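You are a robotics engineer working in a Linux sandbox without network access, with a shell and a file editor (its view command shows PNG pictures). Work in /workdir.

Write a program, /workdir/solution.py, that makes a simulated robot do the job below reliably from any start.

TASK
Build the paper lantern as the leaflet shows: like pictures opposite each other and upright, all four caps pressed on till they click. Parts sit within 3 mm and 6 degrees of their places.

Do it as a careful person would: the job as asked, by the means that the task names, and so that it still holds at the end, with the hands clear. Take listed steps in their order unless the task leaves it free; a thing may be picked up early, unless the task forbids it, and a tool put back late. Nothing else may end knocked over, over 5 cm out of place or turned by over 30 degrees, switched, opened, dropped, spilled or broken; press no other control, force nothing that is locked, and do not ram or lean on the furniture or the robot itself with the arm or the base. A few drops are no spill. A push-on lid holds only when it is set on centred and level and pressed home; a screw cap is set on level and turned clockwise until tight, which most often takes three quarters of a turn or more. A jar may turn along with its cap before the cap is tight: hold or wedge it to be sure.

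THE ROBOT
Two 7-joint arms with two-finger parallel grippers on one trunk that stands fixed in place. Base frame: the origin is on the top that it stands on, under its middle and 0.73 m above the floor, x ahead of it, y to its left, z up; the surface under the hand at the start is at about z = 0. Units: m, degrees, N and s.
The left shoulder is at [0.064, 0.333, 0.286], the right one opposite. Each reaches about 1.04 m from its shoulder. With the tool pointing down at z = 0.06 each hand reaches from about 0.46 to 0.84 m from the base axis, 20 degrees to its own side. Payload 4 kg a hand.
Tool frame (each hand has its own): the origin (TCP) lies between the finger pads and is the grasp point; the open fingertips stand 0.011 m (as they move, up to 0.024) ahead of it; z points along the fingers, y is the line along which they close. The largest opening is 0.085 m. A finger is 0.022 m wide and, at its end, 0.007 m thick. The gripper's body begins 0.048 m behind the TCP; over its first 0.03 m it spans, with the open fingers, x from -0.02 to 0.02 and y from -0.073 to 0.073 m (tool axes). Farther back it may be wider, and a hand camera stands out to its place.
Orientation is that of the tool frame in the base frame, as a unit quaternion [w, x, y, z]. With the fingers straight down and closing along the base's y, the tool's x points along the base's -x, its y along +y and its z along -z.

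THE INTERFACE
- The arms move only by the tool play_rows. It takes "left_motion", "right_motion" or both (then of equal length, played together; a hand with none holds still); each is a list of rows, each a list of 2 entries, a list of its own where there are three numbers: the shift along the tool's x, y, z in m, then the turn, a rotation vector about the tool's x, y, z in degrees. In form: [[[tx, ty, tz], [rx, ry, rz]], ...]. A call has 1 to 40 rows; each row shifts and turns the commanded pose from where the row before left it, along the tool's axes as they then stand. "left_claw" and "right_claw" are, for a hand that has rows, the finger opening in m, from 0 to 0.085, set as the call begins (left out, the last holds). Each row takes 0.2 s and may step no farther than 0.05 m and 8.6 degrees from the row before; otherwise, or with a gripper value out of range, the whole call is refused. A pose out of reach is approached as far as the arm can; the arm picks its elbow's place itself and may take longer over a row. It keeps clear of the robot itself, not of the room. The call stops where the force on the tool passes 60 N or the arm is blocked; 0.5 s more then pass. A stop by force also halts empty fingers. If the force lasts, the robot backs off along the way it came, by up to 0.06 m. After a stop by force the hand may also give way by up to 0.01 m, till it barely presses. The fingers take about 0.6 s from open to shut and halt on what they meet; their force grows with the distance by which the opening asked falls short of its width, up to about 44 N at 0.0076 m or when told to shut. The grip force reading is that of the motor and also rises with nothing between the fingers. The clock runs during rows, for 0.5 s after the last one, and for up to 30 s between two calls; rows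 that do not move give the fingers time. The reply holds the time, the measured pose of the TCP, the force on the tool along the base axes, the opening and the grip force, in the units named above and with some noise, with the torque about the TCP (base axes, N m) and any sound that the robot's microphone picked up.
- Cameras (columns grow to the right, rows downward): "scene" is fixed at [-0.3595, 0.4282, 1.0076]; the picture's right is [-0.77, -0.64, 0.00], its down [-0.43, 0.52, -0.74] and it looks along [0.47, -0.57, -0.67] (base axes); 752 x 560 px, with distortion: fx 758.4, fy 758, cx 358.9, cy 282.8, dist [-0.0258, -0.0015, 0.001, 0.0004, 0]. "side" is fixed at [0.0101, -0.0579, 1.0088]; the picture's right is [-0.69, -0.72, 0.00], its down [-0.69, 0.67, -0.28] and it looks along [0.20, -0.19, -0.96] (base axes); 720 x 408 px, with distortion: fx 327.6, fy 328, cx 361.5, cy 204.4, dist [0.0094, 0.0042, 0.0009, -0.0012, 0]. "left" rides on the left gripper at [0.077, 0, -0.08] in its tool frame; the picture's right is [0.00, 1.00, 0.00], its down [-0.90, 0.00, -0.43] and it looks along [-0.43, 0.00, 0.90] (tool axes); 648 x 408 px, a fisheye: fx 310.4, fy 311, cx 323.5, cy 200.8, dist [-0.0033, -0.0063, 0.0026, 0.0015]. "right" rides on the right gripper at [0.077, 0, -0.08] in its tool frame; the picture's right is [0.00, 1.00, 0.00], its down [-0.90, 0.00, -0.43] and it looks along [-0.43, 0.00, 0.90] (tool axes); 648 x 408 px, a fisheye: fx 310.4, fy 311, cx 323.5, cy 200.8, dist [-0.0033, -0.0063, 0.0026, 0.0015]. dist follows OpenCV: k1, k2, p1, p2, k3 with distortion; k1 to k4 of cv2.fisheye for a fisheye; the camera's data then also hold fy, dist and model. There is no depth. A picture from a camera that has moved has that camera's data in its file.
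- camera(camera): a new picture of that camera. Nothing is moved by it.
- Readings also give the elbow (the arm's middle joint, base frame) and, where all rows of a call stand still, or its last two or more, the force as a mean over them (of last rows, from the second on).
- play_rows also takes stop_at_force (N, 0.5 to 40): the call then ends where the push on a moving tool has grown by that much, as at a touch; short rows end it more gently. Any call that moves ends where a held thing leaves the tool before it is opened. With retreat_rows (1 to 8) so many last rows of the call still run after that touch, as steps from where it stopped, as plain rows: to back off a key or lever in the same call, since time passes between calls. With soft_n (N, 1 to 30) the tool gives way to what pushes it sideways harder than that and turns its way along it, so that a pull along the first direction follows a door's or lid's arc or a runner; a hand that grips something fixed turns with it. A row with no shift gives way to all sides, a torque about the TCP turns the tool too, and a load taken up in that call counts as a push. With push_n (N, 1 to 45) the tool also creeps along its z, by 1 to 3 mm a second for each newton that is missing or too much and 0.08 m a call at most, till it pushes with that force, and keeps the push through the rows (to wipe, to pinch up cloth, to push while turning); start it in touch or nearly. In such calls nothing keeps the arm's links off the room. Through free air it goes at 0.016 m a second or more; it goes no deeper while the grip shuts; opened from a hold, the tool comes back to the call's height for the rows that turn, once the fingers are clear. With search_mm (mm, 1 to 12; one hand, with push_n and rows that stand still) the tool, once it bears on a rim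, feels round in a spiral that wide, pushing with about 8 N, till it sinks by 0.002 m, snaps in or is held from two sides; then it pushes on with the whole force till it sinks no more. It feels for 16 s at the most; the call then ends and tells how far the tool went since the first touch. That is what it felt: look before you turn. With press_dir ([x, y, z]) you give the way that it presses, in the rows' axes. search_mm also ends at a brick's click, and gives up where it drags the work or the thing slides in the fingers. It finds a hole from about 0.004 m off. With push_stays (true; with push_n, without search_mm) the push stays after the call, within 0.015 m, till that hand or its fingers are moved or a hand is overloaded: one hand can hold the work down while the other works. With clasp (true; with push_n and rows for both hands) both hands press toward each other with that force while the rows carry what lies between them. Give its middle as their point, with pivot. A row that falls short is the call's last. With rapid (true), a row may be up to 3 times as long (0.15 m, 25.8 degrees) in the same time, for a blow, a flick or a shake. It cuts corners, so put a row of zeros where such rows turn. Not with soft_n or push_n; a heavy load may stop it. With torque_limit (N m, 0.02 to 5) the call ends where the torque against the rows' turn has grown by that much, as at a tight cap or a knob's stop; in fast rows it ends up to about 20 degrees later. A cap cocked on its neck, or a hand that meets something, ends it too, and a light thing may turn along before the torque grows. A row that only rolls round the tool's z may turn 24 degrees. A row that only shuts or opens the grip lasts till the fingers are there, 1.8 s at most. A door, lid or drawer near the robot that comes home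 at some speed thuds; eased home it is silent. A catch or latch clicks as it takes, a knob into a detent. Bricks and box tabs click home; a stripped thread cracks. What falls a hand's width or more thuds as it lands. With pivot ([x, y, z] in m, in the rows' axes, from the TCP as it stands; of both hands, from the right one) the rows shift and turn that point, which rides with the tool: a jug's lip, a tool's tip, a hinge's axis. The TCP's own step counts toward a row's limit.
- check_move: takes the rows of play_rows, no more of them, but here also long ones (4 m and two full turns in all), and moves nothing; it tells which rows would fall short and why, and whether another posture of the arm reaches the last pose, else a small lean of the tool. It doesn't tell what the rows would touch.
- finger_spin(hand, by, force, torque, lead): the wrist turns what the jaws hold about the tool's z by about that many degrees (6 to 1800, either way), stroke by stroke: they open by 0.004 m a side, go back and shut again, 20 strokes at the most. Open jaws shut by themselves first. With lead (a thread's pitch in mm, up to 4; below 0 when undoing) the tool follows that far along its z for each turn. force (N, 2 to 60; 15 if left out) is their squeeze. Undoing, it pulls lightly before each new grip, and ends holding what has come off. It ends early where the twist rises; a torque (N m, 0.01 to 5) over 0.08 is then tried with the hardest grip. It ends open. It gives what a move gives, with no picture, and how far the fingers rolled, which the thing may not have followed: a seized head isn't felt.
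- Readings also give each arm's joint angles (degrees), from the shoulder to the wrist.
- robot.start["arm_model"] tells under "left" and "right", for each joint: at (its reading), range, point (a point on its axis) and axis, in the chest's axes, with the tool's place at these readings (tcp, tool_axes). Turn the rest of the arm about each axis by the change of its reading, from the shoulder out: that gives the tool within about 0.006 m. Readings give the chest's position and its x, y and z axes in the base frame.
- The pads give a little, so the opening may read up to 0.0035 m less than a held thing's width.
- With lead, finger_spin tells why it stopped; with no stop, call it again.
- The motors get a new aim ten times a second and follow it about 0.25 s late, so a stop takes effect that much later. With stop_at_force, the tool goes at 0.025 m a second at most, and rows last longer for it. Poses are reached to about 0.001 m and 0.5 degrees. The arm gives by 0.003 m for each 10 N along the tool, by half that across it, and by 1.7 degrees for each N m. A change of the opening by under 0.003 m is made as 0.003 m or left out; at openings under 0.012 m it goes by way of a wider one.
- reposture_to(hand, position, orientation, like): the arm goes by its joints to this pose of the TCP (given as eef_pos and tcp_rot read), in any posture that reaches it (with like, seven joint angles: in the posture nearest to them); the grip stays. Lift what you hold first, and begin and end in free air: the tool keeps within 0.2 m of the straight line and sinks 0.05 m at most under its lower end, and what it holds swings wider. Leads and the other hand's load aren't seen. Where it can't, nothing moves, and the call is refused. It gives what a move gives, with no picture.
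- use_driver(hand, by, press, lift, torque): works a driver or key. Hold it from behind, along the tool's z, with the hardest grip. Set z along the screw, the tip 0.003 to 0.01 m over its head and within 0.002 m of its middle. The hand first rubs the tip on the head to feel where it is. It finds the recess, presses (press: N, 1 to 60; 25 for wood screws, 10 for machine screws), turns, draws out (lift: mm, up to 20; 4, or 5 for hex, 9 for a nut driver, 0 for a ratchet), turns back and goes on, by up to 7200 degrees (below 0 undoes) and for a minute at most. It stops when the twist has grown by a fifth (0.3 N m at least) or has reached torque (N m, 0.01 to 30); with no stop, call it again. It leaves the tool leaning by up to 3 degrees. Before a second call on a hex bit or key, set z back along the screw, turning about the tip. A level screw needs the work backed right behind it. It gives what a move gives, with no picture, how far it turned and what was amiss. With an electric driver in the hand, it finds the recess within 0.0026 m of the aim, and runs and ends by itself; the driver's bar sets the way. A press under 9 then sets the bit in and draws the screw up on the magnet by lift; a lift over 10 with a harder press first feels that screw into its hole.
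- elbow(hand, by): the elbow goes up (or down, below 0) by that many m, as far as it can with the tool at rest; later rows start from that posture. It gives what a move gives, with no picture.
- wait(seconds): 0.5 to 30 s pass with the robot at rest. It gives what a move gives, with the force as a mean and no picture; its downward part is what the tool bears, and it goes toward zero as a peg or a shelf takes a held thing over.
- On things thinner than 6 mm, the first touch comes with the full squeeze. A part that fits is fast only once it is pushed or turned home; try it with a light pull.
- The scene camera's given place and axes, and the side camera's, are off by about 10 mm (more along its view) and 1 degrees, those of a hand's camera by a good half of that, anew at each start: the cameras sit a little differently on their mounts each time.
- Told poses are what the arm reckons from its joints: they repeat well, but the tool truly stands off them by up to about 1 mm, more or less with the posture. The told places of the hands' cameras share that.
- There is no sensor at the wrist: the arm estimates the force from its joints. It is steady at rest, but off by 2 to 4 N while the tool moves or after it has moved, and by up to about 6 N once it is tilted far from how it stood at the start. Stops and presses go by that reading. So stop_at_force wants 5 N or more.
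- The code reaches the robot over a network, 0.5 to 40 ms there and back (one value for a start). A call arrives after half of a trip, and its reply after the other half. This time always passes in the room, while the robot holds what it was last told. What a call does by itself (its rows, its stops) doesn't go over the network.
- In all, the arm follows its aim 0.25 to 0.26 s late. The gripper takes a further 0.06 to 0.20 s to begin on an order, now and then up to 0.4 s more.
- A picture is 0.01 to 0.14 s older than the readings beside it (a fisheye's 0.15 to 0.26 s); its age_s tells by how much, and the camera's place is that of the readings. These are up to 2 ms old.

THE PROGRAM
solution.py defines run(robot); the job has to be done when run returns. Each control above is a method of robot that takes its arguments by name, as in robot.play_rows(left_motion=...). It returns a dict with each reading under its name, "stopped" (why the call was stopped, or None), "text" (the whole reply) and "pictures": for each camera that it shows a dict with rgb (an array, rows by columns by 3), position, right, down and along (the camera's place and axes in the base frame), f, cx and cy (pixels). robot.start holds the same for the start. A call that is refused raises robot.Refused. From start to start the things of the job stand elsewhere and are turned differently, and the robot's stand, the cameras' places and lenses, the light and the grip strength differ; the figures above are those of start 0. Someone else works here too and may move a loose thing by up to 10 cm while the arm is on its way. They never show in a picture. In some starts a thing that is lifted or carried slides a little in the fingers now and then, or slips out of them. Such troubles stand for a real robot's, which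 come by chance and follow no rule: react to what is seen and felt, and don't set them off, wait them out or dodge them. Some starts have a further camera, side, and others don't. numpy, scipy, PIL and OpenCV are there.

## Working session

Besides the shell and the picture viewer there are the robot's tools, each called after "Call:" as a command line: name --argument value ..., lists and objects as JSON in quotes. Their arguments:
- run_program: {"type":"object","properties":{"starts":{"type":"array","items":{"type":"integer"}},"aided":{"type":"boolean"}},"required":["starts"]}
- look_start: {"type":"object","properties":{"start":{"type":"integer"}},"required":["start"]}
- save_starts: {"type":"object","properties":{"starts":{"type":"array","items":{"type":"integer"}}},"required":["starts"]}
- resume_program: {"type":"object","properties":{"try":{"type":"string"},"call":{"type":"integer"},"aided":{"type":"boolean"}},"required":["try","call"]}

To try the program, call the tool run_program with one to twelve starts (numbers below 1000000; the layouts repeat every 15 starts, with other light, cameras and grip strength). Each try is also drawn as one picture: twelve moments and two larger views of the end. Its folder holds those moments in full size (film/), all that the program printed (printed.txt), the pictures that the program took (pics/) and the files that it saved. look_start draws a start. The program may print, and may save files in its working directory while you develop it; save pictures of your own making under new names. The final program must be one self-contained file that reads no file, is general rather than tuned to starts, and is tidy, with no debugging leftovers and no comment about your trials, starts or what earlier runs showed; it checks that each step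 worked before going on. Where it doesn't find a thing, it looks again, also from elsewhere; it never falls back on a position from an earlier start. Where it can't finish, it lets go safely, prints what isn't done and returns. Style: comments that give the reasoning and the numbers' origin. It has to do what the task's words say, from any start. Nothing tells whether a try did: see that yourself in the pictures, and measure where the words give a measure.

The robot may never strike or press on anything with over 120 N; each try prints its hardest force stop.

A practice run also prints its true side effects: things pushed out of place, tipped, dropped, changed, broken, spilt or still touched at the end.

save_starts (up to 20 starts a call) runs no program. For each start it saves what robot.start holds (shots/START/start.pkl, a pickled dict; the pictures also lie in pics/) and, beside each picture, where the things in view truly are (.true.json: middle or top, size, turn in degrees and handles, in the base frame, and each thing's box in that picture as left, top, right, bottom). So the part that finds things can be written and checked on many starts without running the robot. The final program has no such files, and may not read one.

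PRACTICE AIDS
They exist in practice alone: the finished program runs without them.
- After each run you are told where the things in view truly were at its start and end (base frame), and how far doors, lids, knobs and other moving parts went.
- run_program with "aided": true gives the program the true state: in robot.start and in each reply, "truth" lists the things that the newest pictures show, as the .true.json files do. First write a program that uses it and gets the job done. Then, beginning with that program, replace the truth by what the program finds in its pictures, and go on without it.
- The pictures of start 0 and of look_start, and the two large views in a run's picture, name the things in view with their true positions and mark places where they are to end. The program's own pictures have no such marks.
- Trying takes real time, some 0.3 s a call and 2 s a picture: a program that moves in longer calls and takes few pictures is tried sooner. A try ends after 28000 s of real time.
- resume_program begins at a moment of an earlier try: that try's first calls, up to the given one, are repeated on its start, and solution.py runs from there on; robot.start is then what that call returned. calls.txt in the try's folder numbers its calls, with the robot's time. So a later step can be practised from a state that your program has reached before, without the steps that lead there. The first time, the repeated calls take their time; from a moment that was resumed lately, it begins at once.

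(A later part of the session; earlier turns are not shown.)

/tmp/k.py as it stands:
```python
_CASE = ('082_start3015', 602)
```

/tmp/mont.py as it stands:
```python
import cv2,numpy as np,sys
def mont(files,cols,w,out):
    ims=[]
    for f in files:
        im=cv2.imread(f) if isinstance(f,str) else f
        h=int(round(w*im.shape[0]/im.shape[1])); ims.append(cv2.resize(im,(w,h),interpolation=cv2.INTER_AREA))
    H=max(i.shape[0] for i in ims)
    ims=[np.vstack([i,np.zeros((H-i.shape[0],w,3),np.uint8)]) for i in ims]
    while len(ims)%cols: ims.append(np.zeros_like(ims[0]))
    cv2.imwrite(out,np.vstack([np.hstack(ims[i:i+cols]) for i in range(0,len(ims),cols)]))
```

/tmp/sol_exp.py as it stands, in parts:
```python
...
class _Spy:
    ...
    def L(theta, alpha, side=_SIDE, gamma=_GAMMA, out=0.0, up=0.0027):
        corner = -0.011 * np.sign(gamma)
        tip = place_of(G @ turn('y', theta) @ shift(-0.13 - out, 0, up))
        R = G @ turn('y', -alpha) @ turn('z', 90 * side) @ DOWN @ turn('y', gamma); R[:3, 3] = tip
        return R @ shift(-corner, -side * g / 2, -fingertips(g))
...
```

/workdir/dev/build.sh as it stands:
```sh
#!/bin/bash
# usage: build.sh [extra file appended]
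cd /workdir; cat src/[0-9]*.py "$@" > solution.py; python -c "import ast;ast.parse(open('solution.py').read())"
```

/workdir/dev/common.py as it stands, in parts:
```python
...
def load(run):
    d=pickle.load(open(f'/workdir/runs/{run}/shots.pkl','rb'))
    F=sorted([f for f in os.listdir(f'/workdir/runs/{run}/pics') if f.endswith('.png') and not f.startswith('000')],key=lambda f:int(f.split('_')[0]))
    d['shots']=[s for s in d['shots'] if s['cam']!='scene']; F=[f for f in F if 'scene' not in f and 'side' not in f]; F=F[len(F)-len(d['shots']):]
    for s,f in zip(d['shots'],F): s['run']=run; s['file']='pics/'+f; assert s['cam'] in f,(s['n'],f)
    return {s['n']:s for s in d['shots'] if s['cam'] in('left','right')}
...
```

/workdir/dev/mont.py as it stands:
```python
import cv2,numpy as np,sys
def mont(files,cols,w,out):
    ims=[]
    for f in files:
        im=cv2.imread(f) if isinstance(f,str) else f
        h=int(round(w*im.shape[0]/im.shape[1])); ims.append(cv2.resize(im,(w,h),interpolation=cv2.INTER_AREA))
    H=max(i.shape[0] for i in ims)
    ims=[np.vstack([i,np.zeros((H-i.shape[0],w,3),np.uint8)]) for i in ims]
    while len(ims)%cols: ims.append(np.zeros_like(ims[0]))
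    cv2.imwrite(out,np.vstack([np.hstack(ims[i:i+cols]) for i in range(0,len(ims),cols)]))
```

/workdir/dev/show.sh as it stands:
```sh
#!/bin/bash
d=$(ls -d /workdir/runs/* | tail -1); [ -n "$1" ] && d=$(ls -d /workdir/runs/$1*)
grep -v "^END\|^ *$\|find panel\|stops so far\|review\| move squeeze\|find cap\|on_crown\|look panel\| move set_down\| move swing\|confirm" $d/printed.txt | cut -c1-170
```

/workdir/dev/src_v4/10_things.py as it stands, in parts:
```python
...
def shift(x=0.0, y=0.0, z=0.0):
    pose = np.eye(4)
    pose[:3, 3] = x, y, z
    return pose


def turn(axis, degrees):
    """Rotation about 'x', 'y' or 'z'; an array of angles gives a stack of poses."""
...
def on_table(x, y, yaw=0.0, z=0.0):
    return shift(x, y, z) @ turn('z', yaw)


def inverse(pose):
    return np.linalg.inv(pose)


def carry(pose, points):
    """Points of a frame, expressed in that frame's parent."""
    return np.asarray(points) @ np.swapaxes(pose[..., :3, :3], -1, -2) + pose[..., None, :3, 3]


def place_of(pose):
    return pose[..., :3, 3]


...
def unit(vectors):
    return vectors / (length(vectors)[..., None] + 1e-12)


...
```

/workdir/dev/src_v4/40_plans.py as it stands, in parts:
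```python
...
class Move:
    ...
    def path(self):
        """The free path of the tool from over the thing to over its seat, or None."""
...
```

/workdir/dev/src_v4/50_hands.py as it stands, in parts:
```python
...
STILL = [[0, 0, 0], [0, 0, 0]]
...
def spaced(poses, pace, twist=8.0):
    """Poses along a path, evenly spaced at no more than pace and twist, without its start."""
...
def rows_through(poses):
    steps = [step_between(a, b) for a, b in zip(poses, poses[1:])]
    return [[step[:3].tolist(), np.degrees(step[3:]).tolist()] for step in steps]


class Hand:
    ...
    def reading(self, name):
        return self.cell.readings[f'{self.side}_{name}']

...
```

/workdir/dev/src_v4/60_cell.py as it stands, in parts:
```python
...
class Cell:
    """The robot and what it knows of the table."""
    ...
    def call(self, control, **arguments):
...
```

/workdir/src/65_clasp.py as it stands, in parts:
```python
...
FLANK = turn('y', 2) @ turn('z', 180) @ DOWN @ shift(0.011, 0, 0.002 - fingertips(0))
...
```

```bash
cd /workdir; dev/show.sh | tail -60
```

```text
   tilt -6.5 line [  0.6  -5.6 108.2]
   [381] go swing_down gap -2.5 leans [-40  20] z 0.150 F 5.4 slack 0.0 
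   [382] go swing_down gap -2.5 leans [-30   0] z 0.150 F 5.5 slack 0.4 
   tilt -3.6 line [  0.6  -5.8 108.1]
   [385] go swing_down gap -2.5 leans [-40  20] z 0.150 F 5.9 slack 0.2 
   [386] go swing_down gap -2.5 leans [-30   0] z 0.150 F 4.5 slack -0.1 
   tilt -2.1 line [  0.5  -6.1 107.8]
   [389] go swing_down gap -2.5 leans [-40  20] z 0.150 F 4.4 slack 0.0 
   [390] go swing_down gap -2.5 leans [-30   0] z 0.150 F 5.6 slack 0.1 
   tilt -3.0 line [  0.4  -6.7 107.8]
   [393] go set_down gap -2.5 leans [-30   0] z 0.116 F 6.0 slack 0.0 
   tilt -2.9 line [  0.3  -6.2 107.6]
   [396] go set_down gap -2.5 leans [-27.078   2.922] z 0.116 F 5.6 slack -0.0 
   tilt -0.0 line [  0.4  -6.8 107.7]
   [399] go set_down gap -2.5 leans [-27.078   2.922] z 0.108 F 5.7 slack 0.2 
   [400] go stand_up gap 8.0 leans [-27.078   2.922] z 0.108 F 0.4 slack 15.6 []
   [401] go stand_up gap 8.0 leans [-27.078   2.922] z 0.150 F 1.6 slack 16.1 []
   truth err [-67.2 -10.2  62. ] 0.1 t90 fir
Going on after this: the panel had to be stood up
CLASP 0.104 0.15 56 [40 20] [20  0] [ 30 -20] 30 [0.54 0.14 0.11] tilt 90.0000000000264
    [516] come panel(1) 0.90 by [-0.3  1.2  0. ] 0.1 err [ 1.   1.6 -0.3] 0.3 t90 fir
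   [548] go stand_up gap -4.0 leans [40 20] z 0.150 F 8.7 slack 0.5 
   [549] go stand_up gap -4.0 leans [20  0] z 0.150 F 6.8 slack 0.6 
   tilt 68.5 line [  0.5  -2.3 109.6]
   [552] go swing_down gap -3.5 leans [20  0] z 0.150 F 6.9 slack 0.6 
   [553] go swing_down gap -3.0 leans [20  0] z 0.150 F 6.0 slack 0.5 
   [554] go swing_down gap -3.0 leans [ 30 -20] z 0.150 F 5.7 slack 0.8 
   [555] go swing_down gap -3.0 leans [20  0] z 0.150 F 6.0 slack 0.5 
   tilt 57.7 line [  0.6  -2.4 110.2]
   [558] go swing_down gap -3.0 leans [ 30 -20] z 0.150 F 4.4 slack 0.6 
   [559] go swing_down gap -3.0 leans [20  0] z 0.150 F 6.2 slack 0.6 
   tilt 55.5 line [  0.5  -2.9 109.8]
   [562] go swing_down gap -3.0 leans [ 30 -20] z 0.150 F 6.1 slack 0.5 
   [563] go swing_down gap -3.0 leans [20  0] z 0.150 F 6.1 slack 0.5 
   tilt 52.2 line [  0.5  -2.4 109.9]
   [566] go swing_down gap -3.0 leans [ 30 -20] z 0.150 F 5.4 slack 0.9 
   [567] go swing_down gap -3.0 leans [20  0] z 0.150 F 6.1 slack 0.8 
   tilt 51.1 line [  0.6  -2.3 109.5]
   [570] go swing_down gap -3.0 leans [ 30 -20] z 0.150 F 6.6 slack 0.6 
   [571] go swing_down gap -3.0 leans [20  0] z 0.150 F 5.4 slack 1.1 
   tilt 48.7 line [  0.6  -2.2 109.8]
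   [574] go swing_down gap -3.0 leans [ 30 -20] z 0.150 F 6.3 slack 0.6 
   [575] go swing_down gap -3.0 leans [20  0] z 0.150 F 5.5 slack 0.7 
   tilt 36.7 line [  0.8  -2.2 110.4]
   [578] go swing_down gap -3.0 leans [ 30 -20] z 0.150 F 6.7 slack 1.0 
   [579] go swing_down gap -3.0 leans [20  0] z 0.150 F 7.0 slack 0.9 
   tilt 27.2 line [  0.8  -2.4 111. ]
   [582] go swing_down gap -2.5 leans [20  0] z 0.150 F 5.8 slack 0.8 
   [583] go swing_down gap -2.5 leans [ 30 -20] z 0.150 F 4.7 slack 0.7 
   [584] go swing_down gap -2.5 leans [20  0] z 0.150 F 5.5 slack 0.9 
   tilt 15.0 line [  0.8  -2.2 111.2]
   [587] go stand_up gap -2.5 leans [20  0] z 0.150 F 5.5 slack 0.9 
   [588] go stand_up gap -2.5 leans [40 20] z 0.150 F 5.4 slack 1.0 
   [589] go stand_up gap -2.5 leans [40 20] z 0.015 F 5.2 slack 0.7 
   [590] go stand_up gap 8.0 leans [40 20] z 0.015 F 0.2 slack 14.9 []
   [591] go stand_up gap 8.0 leans [40 20] z 0.150 F 1.2 slack 14.4 []
   truth err [ 59.3  46.3 101.8] -0.0 t90 fir
Going on after this: the panel would not swing down and was laid back
STUCK TIME
real time 901 s, cpu 96 s
```

```bash
cd /workdir && grep -v "^END\|^ *$\|find panel\|stops so far\|review\|find cap\|on_crown\|look panel\|confirm\|go swing_down" runs/084_start3015/printed.txt | cut -c1-200 | head -70
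```

```text
CASE 082_start3015 602
CLASP 0.104 0.15 63 [-40  10] [-20   0] [-40  10] 40 [0.32 0.18 0.11] tilt -90.00000000005252
  [109] t=891.3 elbow  ['right hand out of reach, approached as far as the arm can: row 1'] [0.2587, 0.2446, 0.169] F [1.6, -0.8, 0.6] 0.0 18.1
    [118] come panel(1) 0.88 by [-1.4  0.2  0. ] 0.1 err [-1.3  0.4 -0.3] 0.4 t90 fir
   [151] go stand_up gap -4.0 leans [-40  10] z 0.150 F 5.4 slack 0.8 
   [152] go stand_up gap -4.0 leans [-20   0] z 0.150 F 8.1 slack 0.3 
   tilt -71.8 line [ -0.5  -2.  109.4]
   tilt -53.2 line [ -0.7  -2.5 109.4]
   tilt -33.9 line [ -1.   -2.3 109.2]
   tilt -15.8 line [ -0.9  -2.3 109.4]
   tilt -2.8 line [ -0.9  -1.9 109.8]
   tilt 7.4 line [ -0.9  -1.6 111. ]
   tilt 12.3 line [ -0.8  -1.4 111.5]
   tilt 16.0 line [ -0.8  -0.8 111.9]
   [190] go stand_up gap 8.0 leans [-20   0] z 0.150 F -0.7 slack 14.3 []
   [191] go stand_up gap 8.0 leans [-20   0] z 0.150 F -0.5 slack 14.7 []
   truth err [19.5 60.2 84.6] -17.9 t77 fir
Going on after this: the panel is not between the hands
  [210] t=1021.0 elbow  ['left hand out of reach, approached as far as the arm can: row 1'] [0.3884, 0.1061, 0.2509] F [0.3, 0.1, 0.9] 0.0853 0.1
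CLASP 0.104 0.15 44 [-40 -10] [-30   0] [-40  20] 40 [0.4  0.08 0.11] tilt -76.1053137724886
  [299] t=1156.4 elbow  ['left hand out of reach, approached as far as the arm can: row 1'] [0.1992, 0.1161, 0.1687] F [-0.4, 1.6, 3.6] 0.0 19.7
    [312] come panel(1) 0.79 by [-0.4 -0.2 -0. ] 0.3 err [ 0.4 -0.1  0.7] 0.2 t77 fir
   [352] go stand_up gap -5.0 leans [-40 -10] z 0.150 F 10.9 slack -0.3 
   [353] go stand_up gap -5.0 leans [-30   0] z 0.150 F 9.4 slack 0.5 
   tilt -65.0 line [  0.3   0.9 109.6]
   tilt -46.0 line [  0.4  -1.3 109.1]
   tilt -31.6 line [  0.5  -3.1 109.3]
   tilt -21.5 line [  0.5  -4.  109.1]
   tilt -12.6 line [  0.6  -4.9 108.6]
   tilt -6.5 line [  0.6  -5.6 108.2]
   tilt -3.6 line [  0.6  -5.8 108.1]
   tilt -2.1 line [  0.5  -6.1 107.8]
   tilt -3.0 line [  0.4  -6.7 107.8]
   [393] go set_down gap -2.5 leans [-30   0] z 0.116 F 6.0 slack 0.0 
   tilt -2.9 line [  0.3  -6.2 107.6]
   [396] go set_down gap -2.5 leans [-27.078   2.922] z 0.116 F 5.6 slack -0.0 
   tilt -0.0 line [  0.4  -6.8 107.7]
   [399] go set_down gap -2.5 leans [-27.078   2.922] z 0.108 F 5.7 slack 0.2 
   [400] go stand_up gap 8.0 leans [-27.078   2.922] z 0.108 F 0.4 slack 15.6 []
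   [401] go stand_up gap 8.0 leans [-27.078   2.922] z 0.150 F 1.6 slack 16.1 []
   truth err [-67.2 -10.2  62. ] 0.1 t90 fir
Going on after this: the panel had to be stood up
CLASP 0.104 0.15 56 [40 20] [20  0] [ 30 -20] 30 [0.54 0.14 0.11] tilt 90.0000000000264
    [516] come panel(1) 0.90 by [-0.3  1.2  0. ] 0.1 err [ 1.   1.6 -0.3] 0.3 t90 fir
   [548] go stand_up gap -4.0 leans [40 20] z 0.150 F 8.7 slack 0.5 
   [549] go stand_up gap -4.0 leans [20  0] z 0.150 F 6.8 slack 0.6 
   tilt 68.5 line [  0.5  -2.3 109.6]
   tilt 57.7 line [  0.6  -2.4 110.2]
   tilt 55.5 line [  0.5  -2.9 109.8]
   tilt 52.2 line [  0.5  -2.4 109.9]
   tilt 51.1 line [  0.6  -2.3 109.5]
   tilt 48.7 line [  0.6  -2.2 109.8]
   tilt 36.7 line [  0.8  -2.2 110.4]
   tilt 27.2 line [  0.8  -2.4 111. ]
   tilt 15.0 line [  0.8  -2.2 111.2]
   [587] go stand_up gap -2.5 leans [20  0] z 0.150 F 5.5 slack 0.9 
   [588] go stand_up gap -2.5 leans [40 20] z 0.150 F 5.4 slack 1.0 
   [589] go stand_up gap -2.5 leans [40 20] z 0.015 F 5.2 slack 0.7 
   [590] go stand_up gap 8.0 leans [40 20] z 0.015 F 0.2 slack 14.9 []
   [591] go stand_up gap 8.0 leans [40 20] z 0.150 F 1.2 slack 14.4 []
   truth err [ 59.3  46.3 101.8] -0.0 t90 fir
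Going on after this: the panel would not swing down and was laid back
STUCK TIME
real time 901 s, cpu 96 s
```

```bash
cd /workdir && sed -n '1,3p' runs/084_start3015/calls.txt; tail -2 runs/084_start3015/calls.txt; grep -n "^39[0-9] \|^40[0-2] " runs/084_start3015/log.txt | cut -c1-200; ls runs/084_start3015/pics | sort -n | tr '\n' ' ' | tail -c 1500; python - <<'EOF'
import sys; sys.path.insert(0,'/workdir/dev')
from common import *
S=load('084_start3015')
for n in S:
    if 385<n<402: print(n,S[n]['cam'],S[n]['file'],[(x['centre'],x['yaw'],x['tilt']) for x in S[n]['truth'] or [] if 'fir' in x['name']])
EOF
```

```text
1 0.1 s check_move
2 2.0 s play_rows
3 9.6 s reposture_to
1295 1667.3 s camera
1296 1667.5 s camera
262:390 1269.5 l move<g<swing_down<stand_up<_standing 9 [0.  3.9 0. ]  -> [0.3818, 0.1426, 0.165] lean 30.2 yaw 96.1 F [-1.9, 4.2, 1.5] op 0.0 19.3 q [34, 13, -18, 135, 66, 31, 154] 
263:393 1272.0 l move<g<set_down<stand_up<_standing 7 [  1.  -16.8  29.1]  -> [0.3814, 0.142, 0.1317] lean 30.2 yaw 96.1 F [-0.3, 4.8, 4.2] op 0.0 20.0 q [39, 19, -13, 138, 81, 28, 138] 
264:396 1273.4 l move<g<set_down<stand_up<_standing 3 [0.  1.1 0. ]  -> [0.3829, 0.1424, 0.1318] lean 27.4 yaw 96.2 F [-0.7, 4.3, 2.3] op 0.0 20.1 q [35, 18, -14, 136, 73, 27, 149] 
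265:399 1274.9 l move<g<set_down<stand_up<_standing 4 [ 0.2 -3.7  7.1]  -> [0.3829, 0.1417, 0.1252] lean 27.6 yaw 96.1 F [-1.7, 3.1, 5.0] op 0.0 20.2 q [36, 19, -14, 136, 77, 26, 144] 
266:400 1276.4 l move<g<stand_up<_standing<choose 5 [10.5  0.  -0.4]  -> [0.3808, 0.1496, 0.1242] lean 27.1 yaw 95.9 F [0.1, -1.1, 3.3] op 0.0 19.7 q [35, 19, -13, 137, 78, 25, 144] 
267:401 1278.5 l move<g<stand_up<_standing<choose 8 [ -1.3  19.  -37.1]  -> [0.3813, 0.1495, 0.1664] lean 27.1 yaw 95.9 F [-0.3, 0.4, 2.6] op 0.0 19.6 q [29, 12, -19, 134, 58, 29, 167] 
ht.json 1125_right.png 1130_right.json 1130_right.png 1134_right.json 1134_right.png 1138_right.json 1138_right.png 1144_right.json 1144_right.png 1148_right.json 1148_right.png 1155_right.json 1155_right.png 1159_right.json 1159_right.png 1181_left.json 1181_left.png 1183_right.json 1183_right.png 1217_left.json 1217_left.png 1218_right.json 1218_right.png 1223_left.json 1223_left.png 1224_right.json 1224_right.png 1227_left.json 1227_left.png 1228_right.json 1228_right.png 1232_left.json 1232_left.png 1233_right.json 1233_right.png 1236_left.json 1236_left.png 1237_right.json 1237_right.png 1240_left.json 1240_left.png 1241_right.json 1241_right.png 1244_left.json 1244_left.png 1245_right.json 1245_right.png 1248_left.json 1248_left.png 1249_right.json 1249_right.png 1253_left.json 1253_left.png 1254_right.json 1254_right.png 1259_scene.json 1259_scene.png 1261_scene.json 1261_scene.png 1271_left.json 1271_left.png 1277_left.json 1277_left.png 1281_left.json 1281_left.png 1286_left.json 1286_left.png 1291_left.json 1291_left.png 1295_left.json 1295_left.png 1299_left.json 1299_left.png 1304_left.json 1304_left.png 1309_left.json 1309_left.png 1313_left.json 1313_left.png 1317_left.json 1317_left.png 1324_right.json 1324_right.png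 1329_right.json 1329_right.png 1333_right.json 1333_right.png 1337_right.json 1337_right.png 1343_right.json 1343_right.png 1347_right.json 1347_right.png 1354_right.json 1354_right.png 1358_right.json 1358_right.png 1359_scene.json 1359_scene.png 387 left pics/1050_left.png [([0.407, 0.08, 0.104], -82.0, 2), ([0.219, -0.211, 0.091], -66.0, 0)]
388 right pics/1051_right.png [([0.407, 0.08, 0.104], -82.0, 2), ([0.219, -0.211, 0.091], -66.0, 0)]
391 left pics/1054_left.png [([0.408, 0.081, 0.104], -82.0, 3), ([0.219, -0.211, 0.091], -66.0, 0)]
392 right pics/1055_right.png [([0.408, 0.081, 0.104], -82.0, 3), ([0.219, -0.211, 0.091], -66.0, 0)]
394 left pics/1057_left.png [([0.408, 0.08, 0.071], -82.0, 3), ([0.219, -0.211, 0.091], -66.0, 0)]
395 right pics/1058_right.png [([0.408, 0.08, 0.071], -82.0, 3), ([0.219, -0.211, 0.091], -66.0, 0)]
397 left pics/1060_left.png [([0.406, 0.08, 0.07], -82.0, 1), ([0.219, -0.211, 0.091], -66.0, 0)]
398 right pics/1061_right.png [([0.406, 0.08, 0.07], -82.0, 1), ([0.219, -0.211, 0.091], -66.0, 0)]
```

```bash
cd /workdir && grep "NOTE lies" runs/057_start3007/printed.txt | cut -c1-200; awk '$2>1271.5 && $2<1277' runs/084_start3015/calls.txt | tr '\n' ';'; python - <<'EOF'
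import sys; sys.path.insert(0,'/workdir/dev')
from common import *
S=load('084_start3015')
print([x for x in S[398]['truth'] if 'fir' in x['name']][0])
EOF
```

```text
NOTE lies [0.145 0.21  0.052] up [ 1. -0.  0.] err [-0.4 -0.5  0. ] 89.9 t90 toadstool call 497
NOTE lies [0.334 0.132 0.003] up [-0. -1.  0.] err [ 0.5  0.  -0.3] 0.2 t90 toadstool call 497
NOTE lies [0.088 0.185 0.003] up [0. 1. 0.] err [-0.  -0.2 -0.3] 0.0 t90 toadstool call 848
NOTE lies [ 0.241 -0.191  0.027] up [-0.001 -1.    -0.002] err [ 0.  -0.6  0.4] 0.2 t90 fir call 848
NOTE lies [0.138 0.176 0.009] up [-0.01  1.    0.  ] err [ 0.  -0.1  0.6] 0.4 t90 fir call 848
997 1272.0 s play_rows;998 1272.0 s camera;999 1272.1 s camera;1000 1273.4 s play_rows;1001 1273.4 s camera;1002 1273.5 s camera;1003 1274.9 s play_rows;1004 1276.4 s play_rows;1005 1276.4 s camera;{'name': 'fir panel', 'centre': [0.406, 0.08, 0.07], 'size': [0.104, 0.005, 0.13], 'yaw': -82.0, 'tilt': 1, 'foot_top_z': [0.004, 0.136]}
```

```bash
cd /workdir && cat > dev/exp19.py <<'EOF'


# ===== development: does a panel stand alone? =====
def run(robot):
    start = dict(__import__('pickle').load(open('/workdir/shots/0/start.pkl', 'rb'))); start.update(robot.start); robot.start = start
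    c = Cell(robot); c.readings = robot.wait(seconds=0.5); L, R = c.hands
    def truth(tag):
        T = [x for x in robot.camera(camera='left')['truth'] if 'fir' in x['name'] and x['centre'][0] > 0.3]
        print(tag, [(x['centre'], x['yaw'], x['tilt'], x['foot_top_z']) for x in T], L.reading('contact_force'), R.reading('contact_force'))
    tips = [h.tool @ inverse(FLANK) for h in c.hands]
    x = unit(place_of(tips[0]) - place_of(tips[1])); mid = (place_of(tips[0]) + place_of(tips[1])) / 2
    hub = on_table(*mid[:2], np.degrees(np.arctan2(x[1], x[0])), mid[2])
    def both(moves, n=2):
        rows = {}
        for h, m in zip(c.hands, moves):
            rows[h.side + '_motion'] = rows_through([h.tool, *spaced([h.tool, m @ h.tool], 1)]) * 1
            rows[h.side + '_motion'] = [[list(np.array(r[0]) / n), list(np.array(r[1]) / n)] for r in rows[h.side + '_motion']] * n + [STILL] * 2
        c.call('play_rows', **rows)
    rot = lambda d: both([hub @ turn('x', d) @ inverse(hub)] * 2)
    down = lambda d: both([shift(z=-d)] * 2)
    opn = lambda d, n=2: both([shift(*(d * x)), shift(*(-d * x))], n)
    truth('start')
    for step in _PLAN:
        eval(step); truth(step)
EOF
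echo "_PLAN = ['down(0.003)', 'opn(0.001)', 'opn(0.001)', 'opn(0.001)', 'opn(0.001)', 'opn(0.002)', 'robot.wait(seconds=2)']" > /tmp/k.py; dev/build.sh dev/exp19.py /tmp/k.py
```

```text
(no output)
```

Call:
resume_program --try "084_start3015" --call 1002 --aided true

```text
start 3015: the program ran to its end; ended at 1285 s after 16 calls; force stops 0; side effects: none; picture: runs/085_start3015/film.png
truly, at the start (base frame, m): lantern base middle [0.272, -0.188, 0.013], turned -66.0 degrees; battery candle middle [0.03, -0.193, 0.036], turned 2.0 degrees; grooved post middle [0.343, -0.397, 0.095], turned -106.0 degrees; grooved post middle [0.329, -0.445, 0.095], turned -16.0 degrees; grooved post middle [0.315, -0.493, 0.095], turned -106.0 degrees; grooved post middle [0.301, -0.541, 0.095], turned 164.0 degrees; toadstool panel middle [0.201, 0.03, 0.071], turned -92.0 degrees; fir panel middle [0.246, 0.029, 0.071], turned -92.0 degrees; toadstool panel middle [0.336, 0.026, 0.071], turned -92.0 degrees; fir panel middle [0.291, 0.027, 0.071], turned -92.0 degrees; crown frame middle [0.062, -0.575, 0.006], turned -9.0 degrees; post cap middle [0.059, -0.069, 0.011], turned -114.0 degrees; post cap middle [0.028, -0.255, 0.011], turned 112.0 degrees; post cap middle [0.17, -0.352, 0.011], turned 143.0 degrees; post cap middle [0.141, -0.434, 0.011], turned -18.0 degrees; lantern paper carton middle [0.55, -0.78, 0.018], turned -101.0 degrees
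truly, at the end (base frame, m): lantern base middle [0.272, -0.188, 0.013], turned -66.0 degrees; battery candle middle [0.272, -0.188, 0.052], turned 26.0 degrees; grooved post middle [0.243, -0.264, 0.097], turned 25.0 degrees; grooved post middle [0.195, -0.159, 0.097], turned -66.0 degrees; grooved post middle [0.349, -0.216, 0.097], turned 114.0 degrees; grooved post middle [0.301, -0.111, 0.097], turned -156.0 degrees; toadstool panel middle [0.297, -0.24, 0.091], turned -155.0 degrees; fir panel middle [0.475, 0.092, 0.003], turned -81.0 degrees; toadstool panel middle [0.249, -0.134, 0.091], turned -156.0 degrees; fir panel middle [0.219, -0.211, 0.091], turned -66.0 degrees; crown frame middle [0.062, -0.575, 0.006], turned -9.0 degrees; post cap middle [0.059, -0.069, 0.011], turned -114.0 degrees; post cap middle [0.028, -0.255, 0.011], turned 112.0 degrees; post cap middle [0.17, -0.352, 0.011], turned 143.0 degrees; post cap middle [0.141, -0.434, 0.011], turned -18.0 degrees; panel rack middle [0.271, 0.025, 0.014], turned -92.0 degrees
start [([0.406, 0.08, 0.07], -82.0, 1, [0.004, 0.136])] [-0.7, 4.3, 2.2] [3.1, -6.5, 0.1]
down(0.003) [([0.406, 0.08, 0.067], -81.0, 1, [0.001, 0.133])] [-1.7, 5.0, 2.5] [2.8, -6.9, 0.6]
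opn(0.001) [([0.406, 0.08, 0.068], -82.0, 1, [0.002, 0.134])] [-2.0, 2.9, 3.1] [2.6, -5.5, 0.6]
opn(0.001) [([0.406, 0.08, 0.067], -81.0, 1, [0.002, 0.133])] [-1.9, 2.4, 2.4] [2.7, -4.6, 0.6]
opn(0.001) [([0.406, 0.079, 0.068], -81.0, 1, [0.002, 0.134])] [-1.4, 0.7, 2.3] [2.4, -3.6, 0.5]
opn(0.001) [([0.475, 0.092, 0.003], -81.0, 90, [0.0, 0.006])] [-0.9, 0.2, 2.1] [1.7, -2.9, 0.4]
opn(0.002) [([0.475, 0.092, 0.003], -81.0, 90, [0.0, 0.005])] [-0.9, -0.3, 3.1] [1.7, -2.8, 0.9]
robot.wait(seconds=2) [([0.475, 0.092, 0.003], -81.0, 90, [0.0, 0.005])] [-0.9, -0.3, 3.1] [1.7, -2.8, 0.9]
```

```bash
cd /workdir && sed -i "s/    truth('start')/    print('hub', hub); truth('start')/" dev/exp19.py; echo "_PLAN = ['rot(1)', 'down(0.003)', 'down(0.003)', 'opn(0.002)', 'opn(0.001)', 'opn(0.001)', 'opn(0.002)', 'robot.wait(seconds=2)']" > /tmp/k.py; dev/build.sh dev/exp19.py /tmp/k.py
```

```text
(no output)
```

Call:
resume_program --try "084_start3015" --call 1002 --aided true

```text
start 3015: the program ran to its end; ended at 1286 s after 18 calls; force stops 0; side effects: none; picture: runs/086_start3015/film.png
truly, at the start (base frame, m): lantern base middle [0.272, -0.188, 0.013], turned -66.0 degrees; battery candle middle [0.03, -0.193, 0.036], turned 2.0 degrees; grooved post middle [0.343, -0.397, 0.095], turned -106.0 degrees; grooved post middle [0.329, -0.445, 0.095], turned -16.0 degrees; grooved post middle [0.315, -0.493, 0.095], turned -106.0 degrees; grooved post middle [0.301, -0.541, 0.095], turned 164.0 degrees; toadstool panel middle [0.201, 0.03, 0.071], turned -92.0 degrees; fir panel middle [0.246, 0.029, 0.071], turned -92.0 degrees; toadstool panel middle [0.336, 0.026, 0.071], turned -92.0 degrees; fir panel middle [0.291, 0.027,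 0.071], turned -92.0 degrees; crown frame middle [0.062, -0.575, 0.006], turned -9.0 degrees; post cap middle [0.059, -0.069, 0.011], turned -114.0 degrees; post cap middle [0.028, -0.255, 0.011], turned 112.0 degrees; post cap middle [0.17, -0.352, 0.011], turned 143.0 degrees; post cap middle [0.141, -0.434, 0.011], turned -18.0 degrees; lantern paper carton middle [0.55, -0.78, 0.018], turned -101.0 degrees
truly, at the end (base frame, m): lantern base middle [0.272, -0.188, 0.013], turned -66.0 degrees; battery candle middle [0.272, -0.188, 0.052], turned 26.0 degrees; grooved post middle [0.243, -0.264, 0.097], turned 25.0 degrees; grooved post middle [0.195, -0.159, 0.097], turned -66.0 degrees; grooved post middle [0.349, -0.216, 0.097], turned 114.0 degrees; grooved post middle [0.301, -0.111, 0.097], turned -156.0 degrees; toadstool panel middle [0.297, -0.24, 0.091], turned -155.0 degrees; fir panel middle [0.474, 0.092, 0.003], turned -81.0 degrees; toadstool panel middle [0.249, -0.134, 0.091], turned -156.0 degrees; fir panel middle [0.219, -0.211, 0.091], turned -66.0 degrees; crown frame middle [0.062, -0.575, 0.006], turned -9.0 degrees; post cap middle [0.059, -0.069, 0.011], turned -114.0 degrees; post cap middle [0.028, -0.255, 0.011], turned 112.0 degrees; post cap middle [0.17, -0.352, 0.011], turned 143.0 degrees; post cap middle [0.141, -0.434, 0.011], turned -18.0 degrees; panel rack middle [0.271, 0.025, 0.014], turned -92.0 degrees
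hub [[-0.11830157 -0.99297771  0.          0.40082873]
 [ 0.99297771 -0.11830157  0.          0.08034894]
 [ 0.          0.          1.          0.11213034]
 [ 0.          0.          0.          1.        ]]
start [([0.406, 0.08, 0.07], -82.0, 1, [0.004, 0.136])] [-0.7, 4.3, 2.2] [3.1, -6.5, 0.1]
rot(1) [([0.405, 0.08, 0.07], -82.0, 1, [0.004, 0.136])] [-1.5, 4.2, 1.8] [3.5, -6.3, 0.1]
down(0.003) [([0.405, 0.08, 0.067], -82.0, 1, [0.001, 0.133])] [-1.8, 3.4, 2.3] [4.1, -6.0, 1.0]
down(0.003) [([0.405, 0.08, 0.065], -82.0, 1, [0.0, 0.13])] [-1.3, 4.5, 5.2] [4.1, -7.5, 1.3]
opn(0.002) [([0.405, 0.08, 0.065], -82.0, 1, [0.0, 0.13])] [-1.1, 3.1, 3.8] [3.9, -5.4, 0.5]
opn(0.001) [([0.405, 0.08, 0.065], -81.0, 0, [0.0, 0.13])] [-0.8, 0.9, 3.6] [3.4, -3.4, 0.5]
opn(0.001) [([0.473, 0.091, 0.016], -81.0, 77, [-0.001, 0.033])] [-0.5, 0.0, 2.5] [3.1, -2.4, 0.4]
opn(0.002) [([0.474, 0.092, 0.003], -81.0, 90, [0.0, 0.005])] [-0.5, -0.1, 2.6] [2.7, -1.9, 0.8]
robot.wait(seconds=2) [([0.474, 0.092, 0.003], -81.0, 90, [0.0, 0.005])] [-0.5, -0.1, 2.6] [2.7, -1.9, 0.8]
```

```bash
cd /workdir && echo "_PLAN = ['rot(2.2)', 'down(0.003)', 'down(0.003)', 'opn(0.002)', 'opn(0.001)', 'opn(0.001)', 'opn(0.002)', 'robot.wait(seconds=5)']" > /tmp/k.py; dev/build.sh dev/exp19.py /tmp/k.py
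```

```text
(no output)
```

Call:
resume_program --try "084_start3015" --call 1002 --aided true

```text
start 3015: the program ran to its end; ended at 1289 s after 18 calls; force stops 0; side effects: none; picture: runs/087_start3015/film.png
truly, at the start (base frame, m): lantern base middle [0.272, -0.188, 0.013], turned -66.0 degrees; battery candle middle [0.03, -0.193, 0.036], turned 2.0 degrees; grooved post middle [0.343, -0.397, 0.095], turned -106.0 degrees; grooved post middle [0.329, -0.445, 0.095], turned -16.0 degrees; grooved post middle [0.315, -0.493, 0.095], turned -106.0 degrees; grooved post middle [0.301, -0.541, 0.095], turned 164.0 degrees; toadstool panel middle [0.201, 0.03, 0.071], turned -92.0 degrees; fir panel middle [0.246, 0.029, 0.071], turned -92.0 degrees; toadstool panel middle [0.336, 0.026, 0.071], turned -92.0 degrees; fir panel middle [0.291, 0.027, 0.071], turned -92.0 degrees; crown frame middle [0.062, -0.575, 0.006], turned -9.0 degrees; post cap middle [0.059, -0.069, 0.011], turned -114.0 degrees; post cap middle [0.028, -0.255, 0.011], turned 112.0 degrees; post cap middle [0.17, -0.352, 0.011], turned 143.0 degrees; post cap middle [0.141, -0.434, 0.011], turned -18.0 degrees; lantern paper carton middle [0.55, -0.78, 0.018], turned -101.0 degrees
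truly, at the end (base frame, m): lantern base middle [0.272, -0.188, 0.013], turned -66.0 degrees; battery candle middle [0.272, -0.188, 0.052], turned 26.0 degrees; grooved post middle [0.243, -0.264, 0.097], turned 25.0 degrees; grooved post middle [0.195, -0.159, 0.097], turned -66.0 degrees; grooved post middle [0.349, -0.216, 0.097], turned 114.0 degrees; grooved post middle [0.301, -0.111, 0.097], turned -156.0 degrees; toadstool panel middle [0.297, -0.24, 0.091], turned -155.0 degrees; fir panel middle [0.472, 0.09, 0.003], turned -82.0 degrees; toadstool panel middle [0.249, -0.134, 0.091], turned -156.0 degrees; fir panel middle [0.219, -0.211, 0.091], turned -66.0 degrees; crown frame middle [0.062, -0.575, 0.006], turned -9.0 degrees; post cap middle [0.059, -0.069, 0.011], turned -114.0 degrees; post cap middle [0.028, -0.255, 0.011], turned 112.0 degrees; post cap middle [0.17, -0.352, 0.011], turned 143.0 degrees; post cap middle [0.141, -0.434, 0.011], turned -18.0 degrees; panel rack middle [0.271, 0.025, 0.014], turned -92.0 degrees
hub [[-0.11830157 -0.99297771  0.          0.40082873]
 [ 0.99297771 -0.11830157  0.          0.08034894]
 [ 0.          0.          1.          0.11213034]
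 [ 0.          0.          0.          1.        ]]
start [([0.406, 0.08, 0.07], -82.0, 1, [0.004, 0.136])] [-0.7, 4.3, 2.3] [3.2, -6.6, 0.1]
rot(2.2) [([0.404, 0.08, 0.07], -82.0, 2, [0.004, 0.136])] [-1.7, 4.2, 1.8] [3.4, -6.1, 0.0]
down(0.003) [([0.404, 0.08, 0.066], -82.0, 2, [0.001, 0.132])] [-1.8, 4.4, 2.5] [3.8, -6.3, -0.6]
down(0.003) [([0.404, 0.08, 0.065], -82.0, 2, [0.0, 0.13])] [-1.6, 4.7, 4.5] [3.3, -7.7, 1.1]
opn(0.002) [([0.404, 0.08, 0.065], -82.0, 2, [0.0, 0.13])] [-1.0, 2.9, 3.3] [2.8, -4.9, 0.7]
opn(0.001) [([0.404, 0.079, 0.066], -81.0, 2, [0.0, 0.131])] [-0.1, 0.6, 2.1] [2.1, -2.4, -0.5]
opn(0.001) [([0.472, 0.09, 0.003], -82.0, 90, [0.0, 0.005])] [-0.3, -0.2, 1.8] [1.9, -1.6, -0.8]
opn(0.002) [([0.472, 0.09, 0.003], -82.0, 90, [0.0, 0.005])] [-0.7, -0.8, 2.1] [1.9, -1.8, -0.3]
robot.wait(seconds=5) [([0.472, 0.09, 0.003], -82.0, 90, [0.0, 0.005])] [-0.7, -0.8, 2.1] [1.9, -1.8, -0.3]
```

```bash
cd /workdir && echo "_PLAN = ['rot(-1.2)', 'down(0.003)', 'down(0.003)', 'opn(0.002)', 'opn(0.001)', 'opn(0.001)', 'opn(0.002)', 'robot.wait(seconds=5)']" > /tmp/k.py; dev/build.sh dev/exp19.py /tmp/k.py
```

```text
(no output)
```

Call:
resume_program --try "084_start3015" --call 1002 --aided true

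```text
start 3015: the program ran to its end; ended at 1289 s after 18 calls; force stops 0; side effects: none; picture: runs/088_start3015/film.png
truly, at the start (base frame, m): lantern base middle [0.272, -0.188, 0.013], turned -66.0 degrees; battery candle middle [0.03, -0.193, 0.036], turned 2.0 degrees; grooved post middle [0.343, -0.397, 0.095], turned -106.0 degrees; grooved post middle [0.329, -0.445, 0.095], turned -16.0 degrees; grooved post middle [0.315, -0.493, 0.095], turned -106.0 degrees; grooved post middle [0.301, -0.541, 0.095], turned 164.0 degrees; toadstool panel middle [0.201, 0.03, 0.071], turned -92.0 degrees; fir panel middle [0.246, 0.029, 0.071], turned -92.0 degrees; toadstool panel middle [0.336, 0.026, 0.071], turned -92.0 degrees; fir panel middle [0.291, 0.027, 0.071], turned -92.0 degrees; crown frame middle [0.062, -0.575, 0.006], turned -9.0 degrees; post cap middle [0.059, -0.069, 0.011], turned -114.0 degrees; post cap middle [0.028, -0.255, 0.011], turned 112.0 degrees; post cap middle [0.17, -0.352, 0.011], turned 143.0 degrees; post cap middle [0.141, -0.434, 0.011], turned -18.0 degrees; lantern paper carton middle [0.55, -0.78, 0.018], turned -101.0 degrees
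truly, at the end (base frame, m): lantern base middle [0.272, -0.188, 0.013], turned -66.0 degrees; battery candle middle [0.272, -0.188, 0.052], turned 26.0 degrees; grooved post middle [0.243, -0.264, 0.097], turned 25.0 degrees; grooved post middle [0.195, -0.159, 0.097], turned -66.0 degrees; grooved post middle [0.349, -0.216, 0.097], turned 114.0 degrees; grooved post middle [0.301, -0.111, 0.097], turned -156.0 degrees; toadstool panel middle [0.297, -0.24, 0.091], turned -155.0 degrees; fir panel middle [0.383, 0.075, 0.024], turned -92.0 degrees; toadstool panel middle [0.249, -0.134, 0.091], turned -156.0 degrees; fir panel middle [0.219, -0.211, 0.091], turned -66.0 degrees; crown frame middle [0.062, -0.575, 0.006], turned -9.0 degrees; post cap middle [0.059, -0.069, 0.011], turned -114.0 degrees; post cap middle [0.028, -0.255, 0.011], turned 112.0 degrees; post cap middle [0.17, -0.352, 0.011], turned 143.0 degrees; post cap middle [0.141, -0.434, 0.011], turned -18.0 degrees; panel rack middle [0.271, 0.025, 0.014], turned -92.0 degrees
hub [[-0.11830157 -0.99297771  0.          0.40082873]
 [ 0.99297771 -0.11830157  0.          0.08034894]
 [ 0.          0.          1.          0.11213034]
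 [ 0.          0.          0.          1.        ]]
start [([0.406, 0.08, 0.07], -82.0, 1, [0.004, 0.136])] [-0.7, 4.3, 2.3] [3.2, -6.6, 0.1]
rot(-1.2) [([0.406, 0.08, 0.07], -82.0, 1, [0.004, 0.135])] [-1.6, 4.3, 1.9] [3.4, -6.7, 0.0]
down(0.003) [([0.406, 0.08, 0.067], -82.0, 1, [0.001, 0.133])] [-2.0, 4.3, 2.7] [4.3, -7.3, 0.6]
down(0.003) [([0.407, 0.08, 0.065], -82.0, 1, [0.0, 0.13])] [-2.3, 4.4, 4.8] [3.8, -8.0, 1.9]
opn(0.002) [([0.407, 0.08, 0.065], -82.0, 1, [0.0, 0.13])] [-1.0, 3.0, 3.3] [3.3, -4.2, 1.4]
opn(0.001) [([0.407, 0.08, 0.066], -81.0, 2, [0.0, 0.131])] [-1.0, 1.6, 2.0] [3.0, -2.9, 0.9]
opn(0.001) [([0.368, 0.074, 0.051], -81.0, 39, [-0.001, 0.104])] [-1.0, 0.8, 2.9] [2.6, -1.6, 1.6]
opn(0.002) [([0.383, 0.075, 0.024], -92.0, 70, [-0.001, 0.048])] [-0.3, 0.1, 2.6] [2.1, -1.5, 2.0]
robot.wait(seconds=5) [([0.383, 0.075, 0.024], -92.0, 70, [-0.001, 0.048])] [-0.3, 0.1, 2.6] [2.1, -1.5, 2.0]
```

```bash
cd /workdir && cat > /tmp/k.py <<'EOF'
_RACK = on_table(0.271, 0.025, -2)
def _to(hub, x, z): return on_table(*carry(_RACK, [(0.09 + 0.0027 + x, 0.03, 0)])[0][:2], 88, hub[2, 3] + z)
_PLAN = ['both([_to(hub, 0.012, 0) @ inverse(hub)] * 2, 6)', 'both([_to(hub, -0.005, 0) @ inverse(_to(hub, 0.012, 0))] * 2, 4)', 'down(0.004)', 'opn(0.0105, 4)', 'robot.wait(seconds=5)', 'robot.wait(seconds=30)', 'robot.wait(seconds=30)', 'robot.wait(seconds=30)', 'robot.wait(seconds=30)', 'robot.wait(seconds=30)']
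EOF
sed -i "s/print('hub', hub); //" dev/exp19.py; dev/build.sh dev/exp19.py /tmp/k.py
```

```text
(no output)
```

Call:
resume_program --try "084_start3015" --call 1002 --aided true

```text
start 3015: the program ran to its end; ended at 1441 s after 22 calls; force stops 0; side effects: none; picture: runs/089_start3015/film.png
truly, at the start (base frame, m): lantern base middle [0.272, -0.188, 0.013], turned -66.0 degrees; battery candle middle [0.03, -0.193, 0.036], turned 2.0 degrees; grooved post middle [0.343, -0.397, 0.095], turned -106.0 degrees; grooved post middle [0.329, -0.445, 0.095], turned -16.0 degrees; grooved post middle [0.315, -0.493, 0.095], turned -106.0 degrees; grooved post middle [0.301, -0.541, 0.095], turned 164.0 degrees; toadstool panel middle [0.201, 0.03, 0.071], turned -92.0 degrees; fir panel middle [0.246, 0.029, 0.071], turned -92.0 degrees; toadstool panel middle [0.336, 0.026, 0.071], turned -92.0 degrees; fir panel middle [0.291, 0.027, 0.071], turned -92.0 degrees; crown frame middle [0.062, -0.575, 0.006], turned -9.0 degrees; post cap middle [0.059, -0.069, 0.011], turned -114.0 degrees; post cap middle [0.028, -0.255, 0.011], turned 112.0 degrees; post cap middle [0.17, -0.352, 0.011], turned 143.0 degrees; post cap middle [0.141, -0.434, 0.011], turned -18.0 degrees; lantern paper carton middle [0.55, -0.78, 0.018], turned -101.0 degrees
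truly, at the end (base frame, m): lantern base middle [0.272, -0.188, 0.013], turned -66.0 degrees; battery candle middle [0.272, -0.188, 0.052], turned 26.0 degrees; grooved post middle [0.243, -0.264, 0.097], turned 25.0 degrees; grooved post middle [0.195, -0.159, 0.097], turned -66.0 degrees; grooved post middle [0.349, -0.216, 0.097], turned 114.0 degrees; grooved post middle [0.301, -0.111, 0.097], turned -156.0 degrees; toadstool panel middle [0.297, -0.24, 0.091], turned -155.0 degrees; fir panel middle [0.365, 0.052, 0.065], turned -90.0 degrees; toadstool panel middle [0.249, -0.134, 0.091], turned -156.0 degrees; fir panel middle [0.219, -0.211, 0.091], turned -66.0 degrees; crown frame middle [0.062, -0.575, 0.006], turned -9.0 degrees; post cap middle [0.059, -0.069, 0.011], turned -114.0 degrees; post cap middle [0.028, -0.255, 0.011], turned 112.0 degrees; post cap middle [0.17, -0.352, 0.011], turned 143.0 degrees; post cap middle [0.141, -0.434, 0.011], turned -18.0 degrees; panel rack middle [0.271, 0.025, 0.014], turned -92.0 degrees
start [([0.406, 0.08, 0.07], -82.0, 1, [0.004, 0.136])] [-0.7, 4.3, 2.2] [3.1, -6.5, 0.1]
both([_to(hub, 0.012, 0) @ inverse(hub)] * 2, 6) [([0.38, 0.051, 0.07], -91.0, 1, [0.005, 0.136])] [0.0, 6.2, 2.8] [3.4, -7.6, -0.2]
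both([_to(hub, -0.005, 0) @ inverse(_to(hub, 0.012, 0))] * 2, 4) [([0.365, 0.052, 0.07], -91.0, 1, [0.005, 0.136])] [0.7, 4.5, 1.6] [1.9, -7.9, 1.5]
down(0.004) [([0.365, 0.052, 0.066], -91.0, 2, [0.001, 0.132])] [-0.3, 4.8, 2.9] [1.3, -7.8, 2.5]
opn(0.0105, 4) [([0.365, 0.052, 0.065], -90.0, 2, [0.0, 0.13])] [-0.7, 0.8, 2.9] [1.1, -2.2, 2.0]
robot.wait(seconds=5) [([0.365, 0.052, 0.065], -90.0, 2, [0.0, 0.13])] [-0.7, 0.8, 2.9] [1.1, -2.2, 2.0]
robot.wait(seconds=30) [([0.365, 0.052, 0.065], -90.0, 2, [0.0, 0.13])] [-0.7, 0.8, 2.9] [1.1, -2.2, 2.0]
robot.wait(seconds=30) [([0.365, 0.052, 0.065], -90.0, 2, [0.0, 0.13])] [-0.7, 0.8, 2.9] [1.1, -2.2, 2.0]
robot.wait(seconds=30) [([0.365, 0.052, 0.065], -90.0, 2, [0.0, 0.13])] [-0.7, 0.8, 2.9] [1.1, -2.2, 2.0]
robot.wait(seconds=30) [([0.365, 0.052, 0.065], -90.0, 2, [0.0, 0.13])] [-0.7, 0.8, 2.9] [1.1, -2.2, 2.0]
robot.wait(seconds=30) [([0.365, 0.052, 0.065], -90.0, 2, [0.0, 0.13])] [-0.7, 0.8, 2.9] [1.1, -2.2, 2.0]
```

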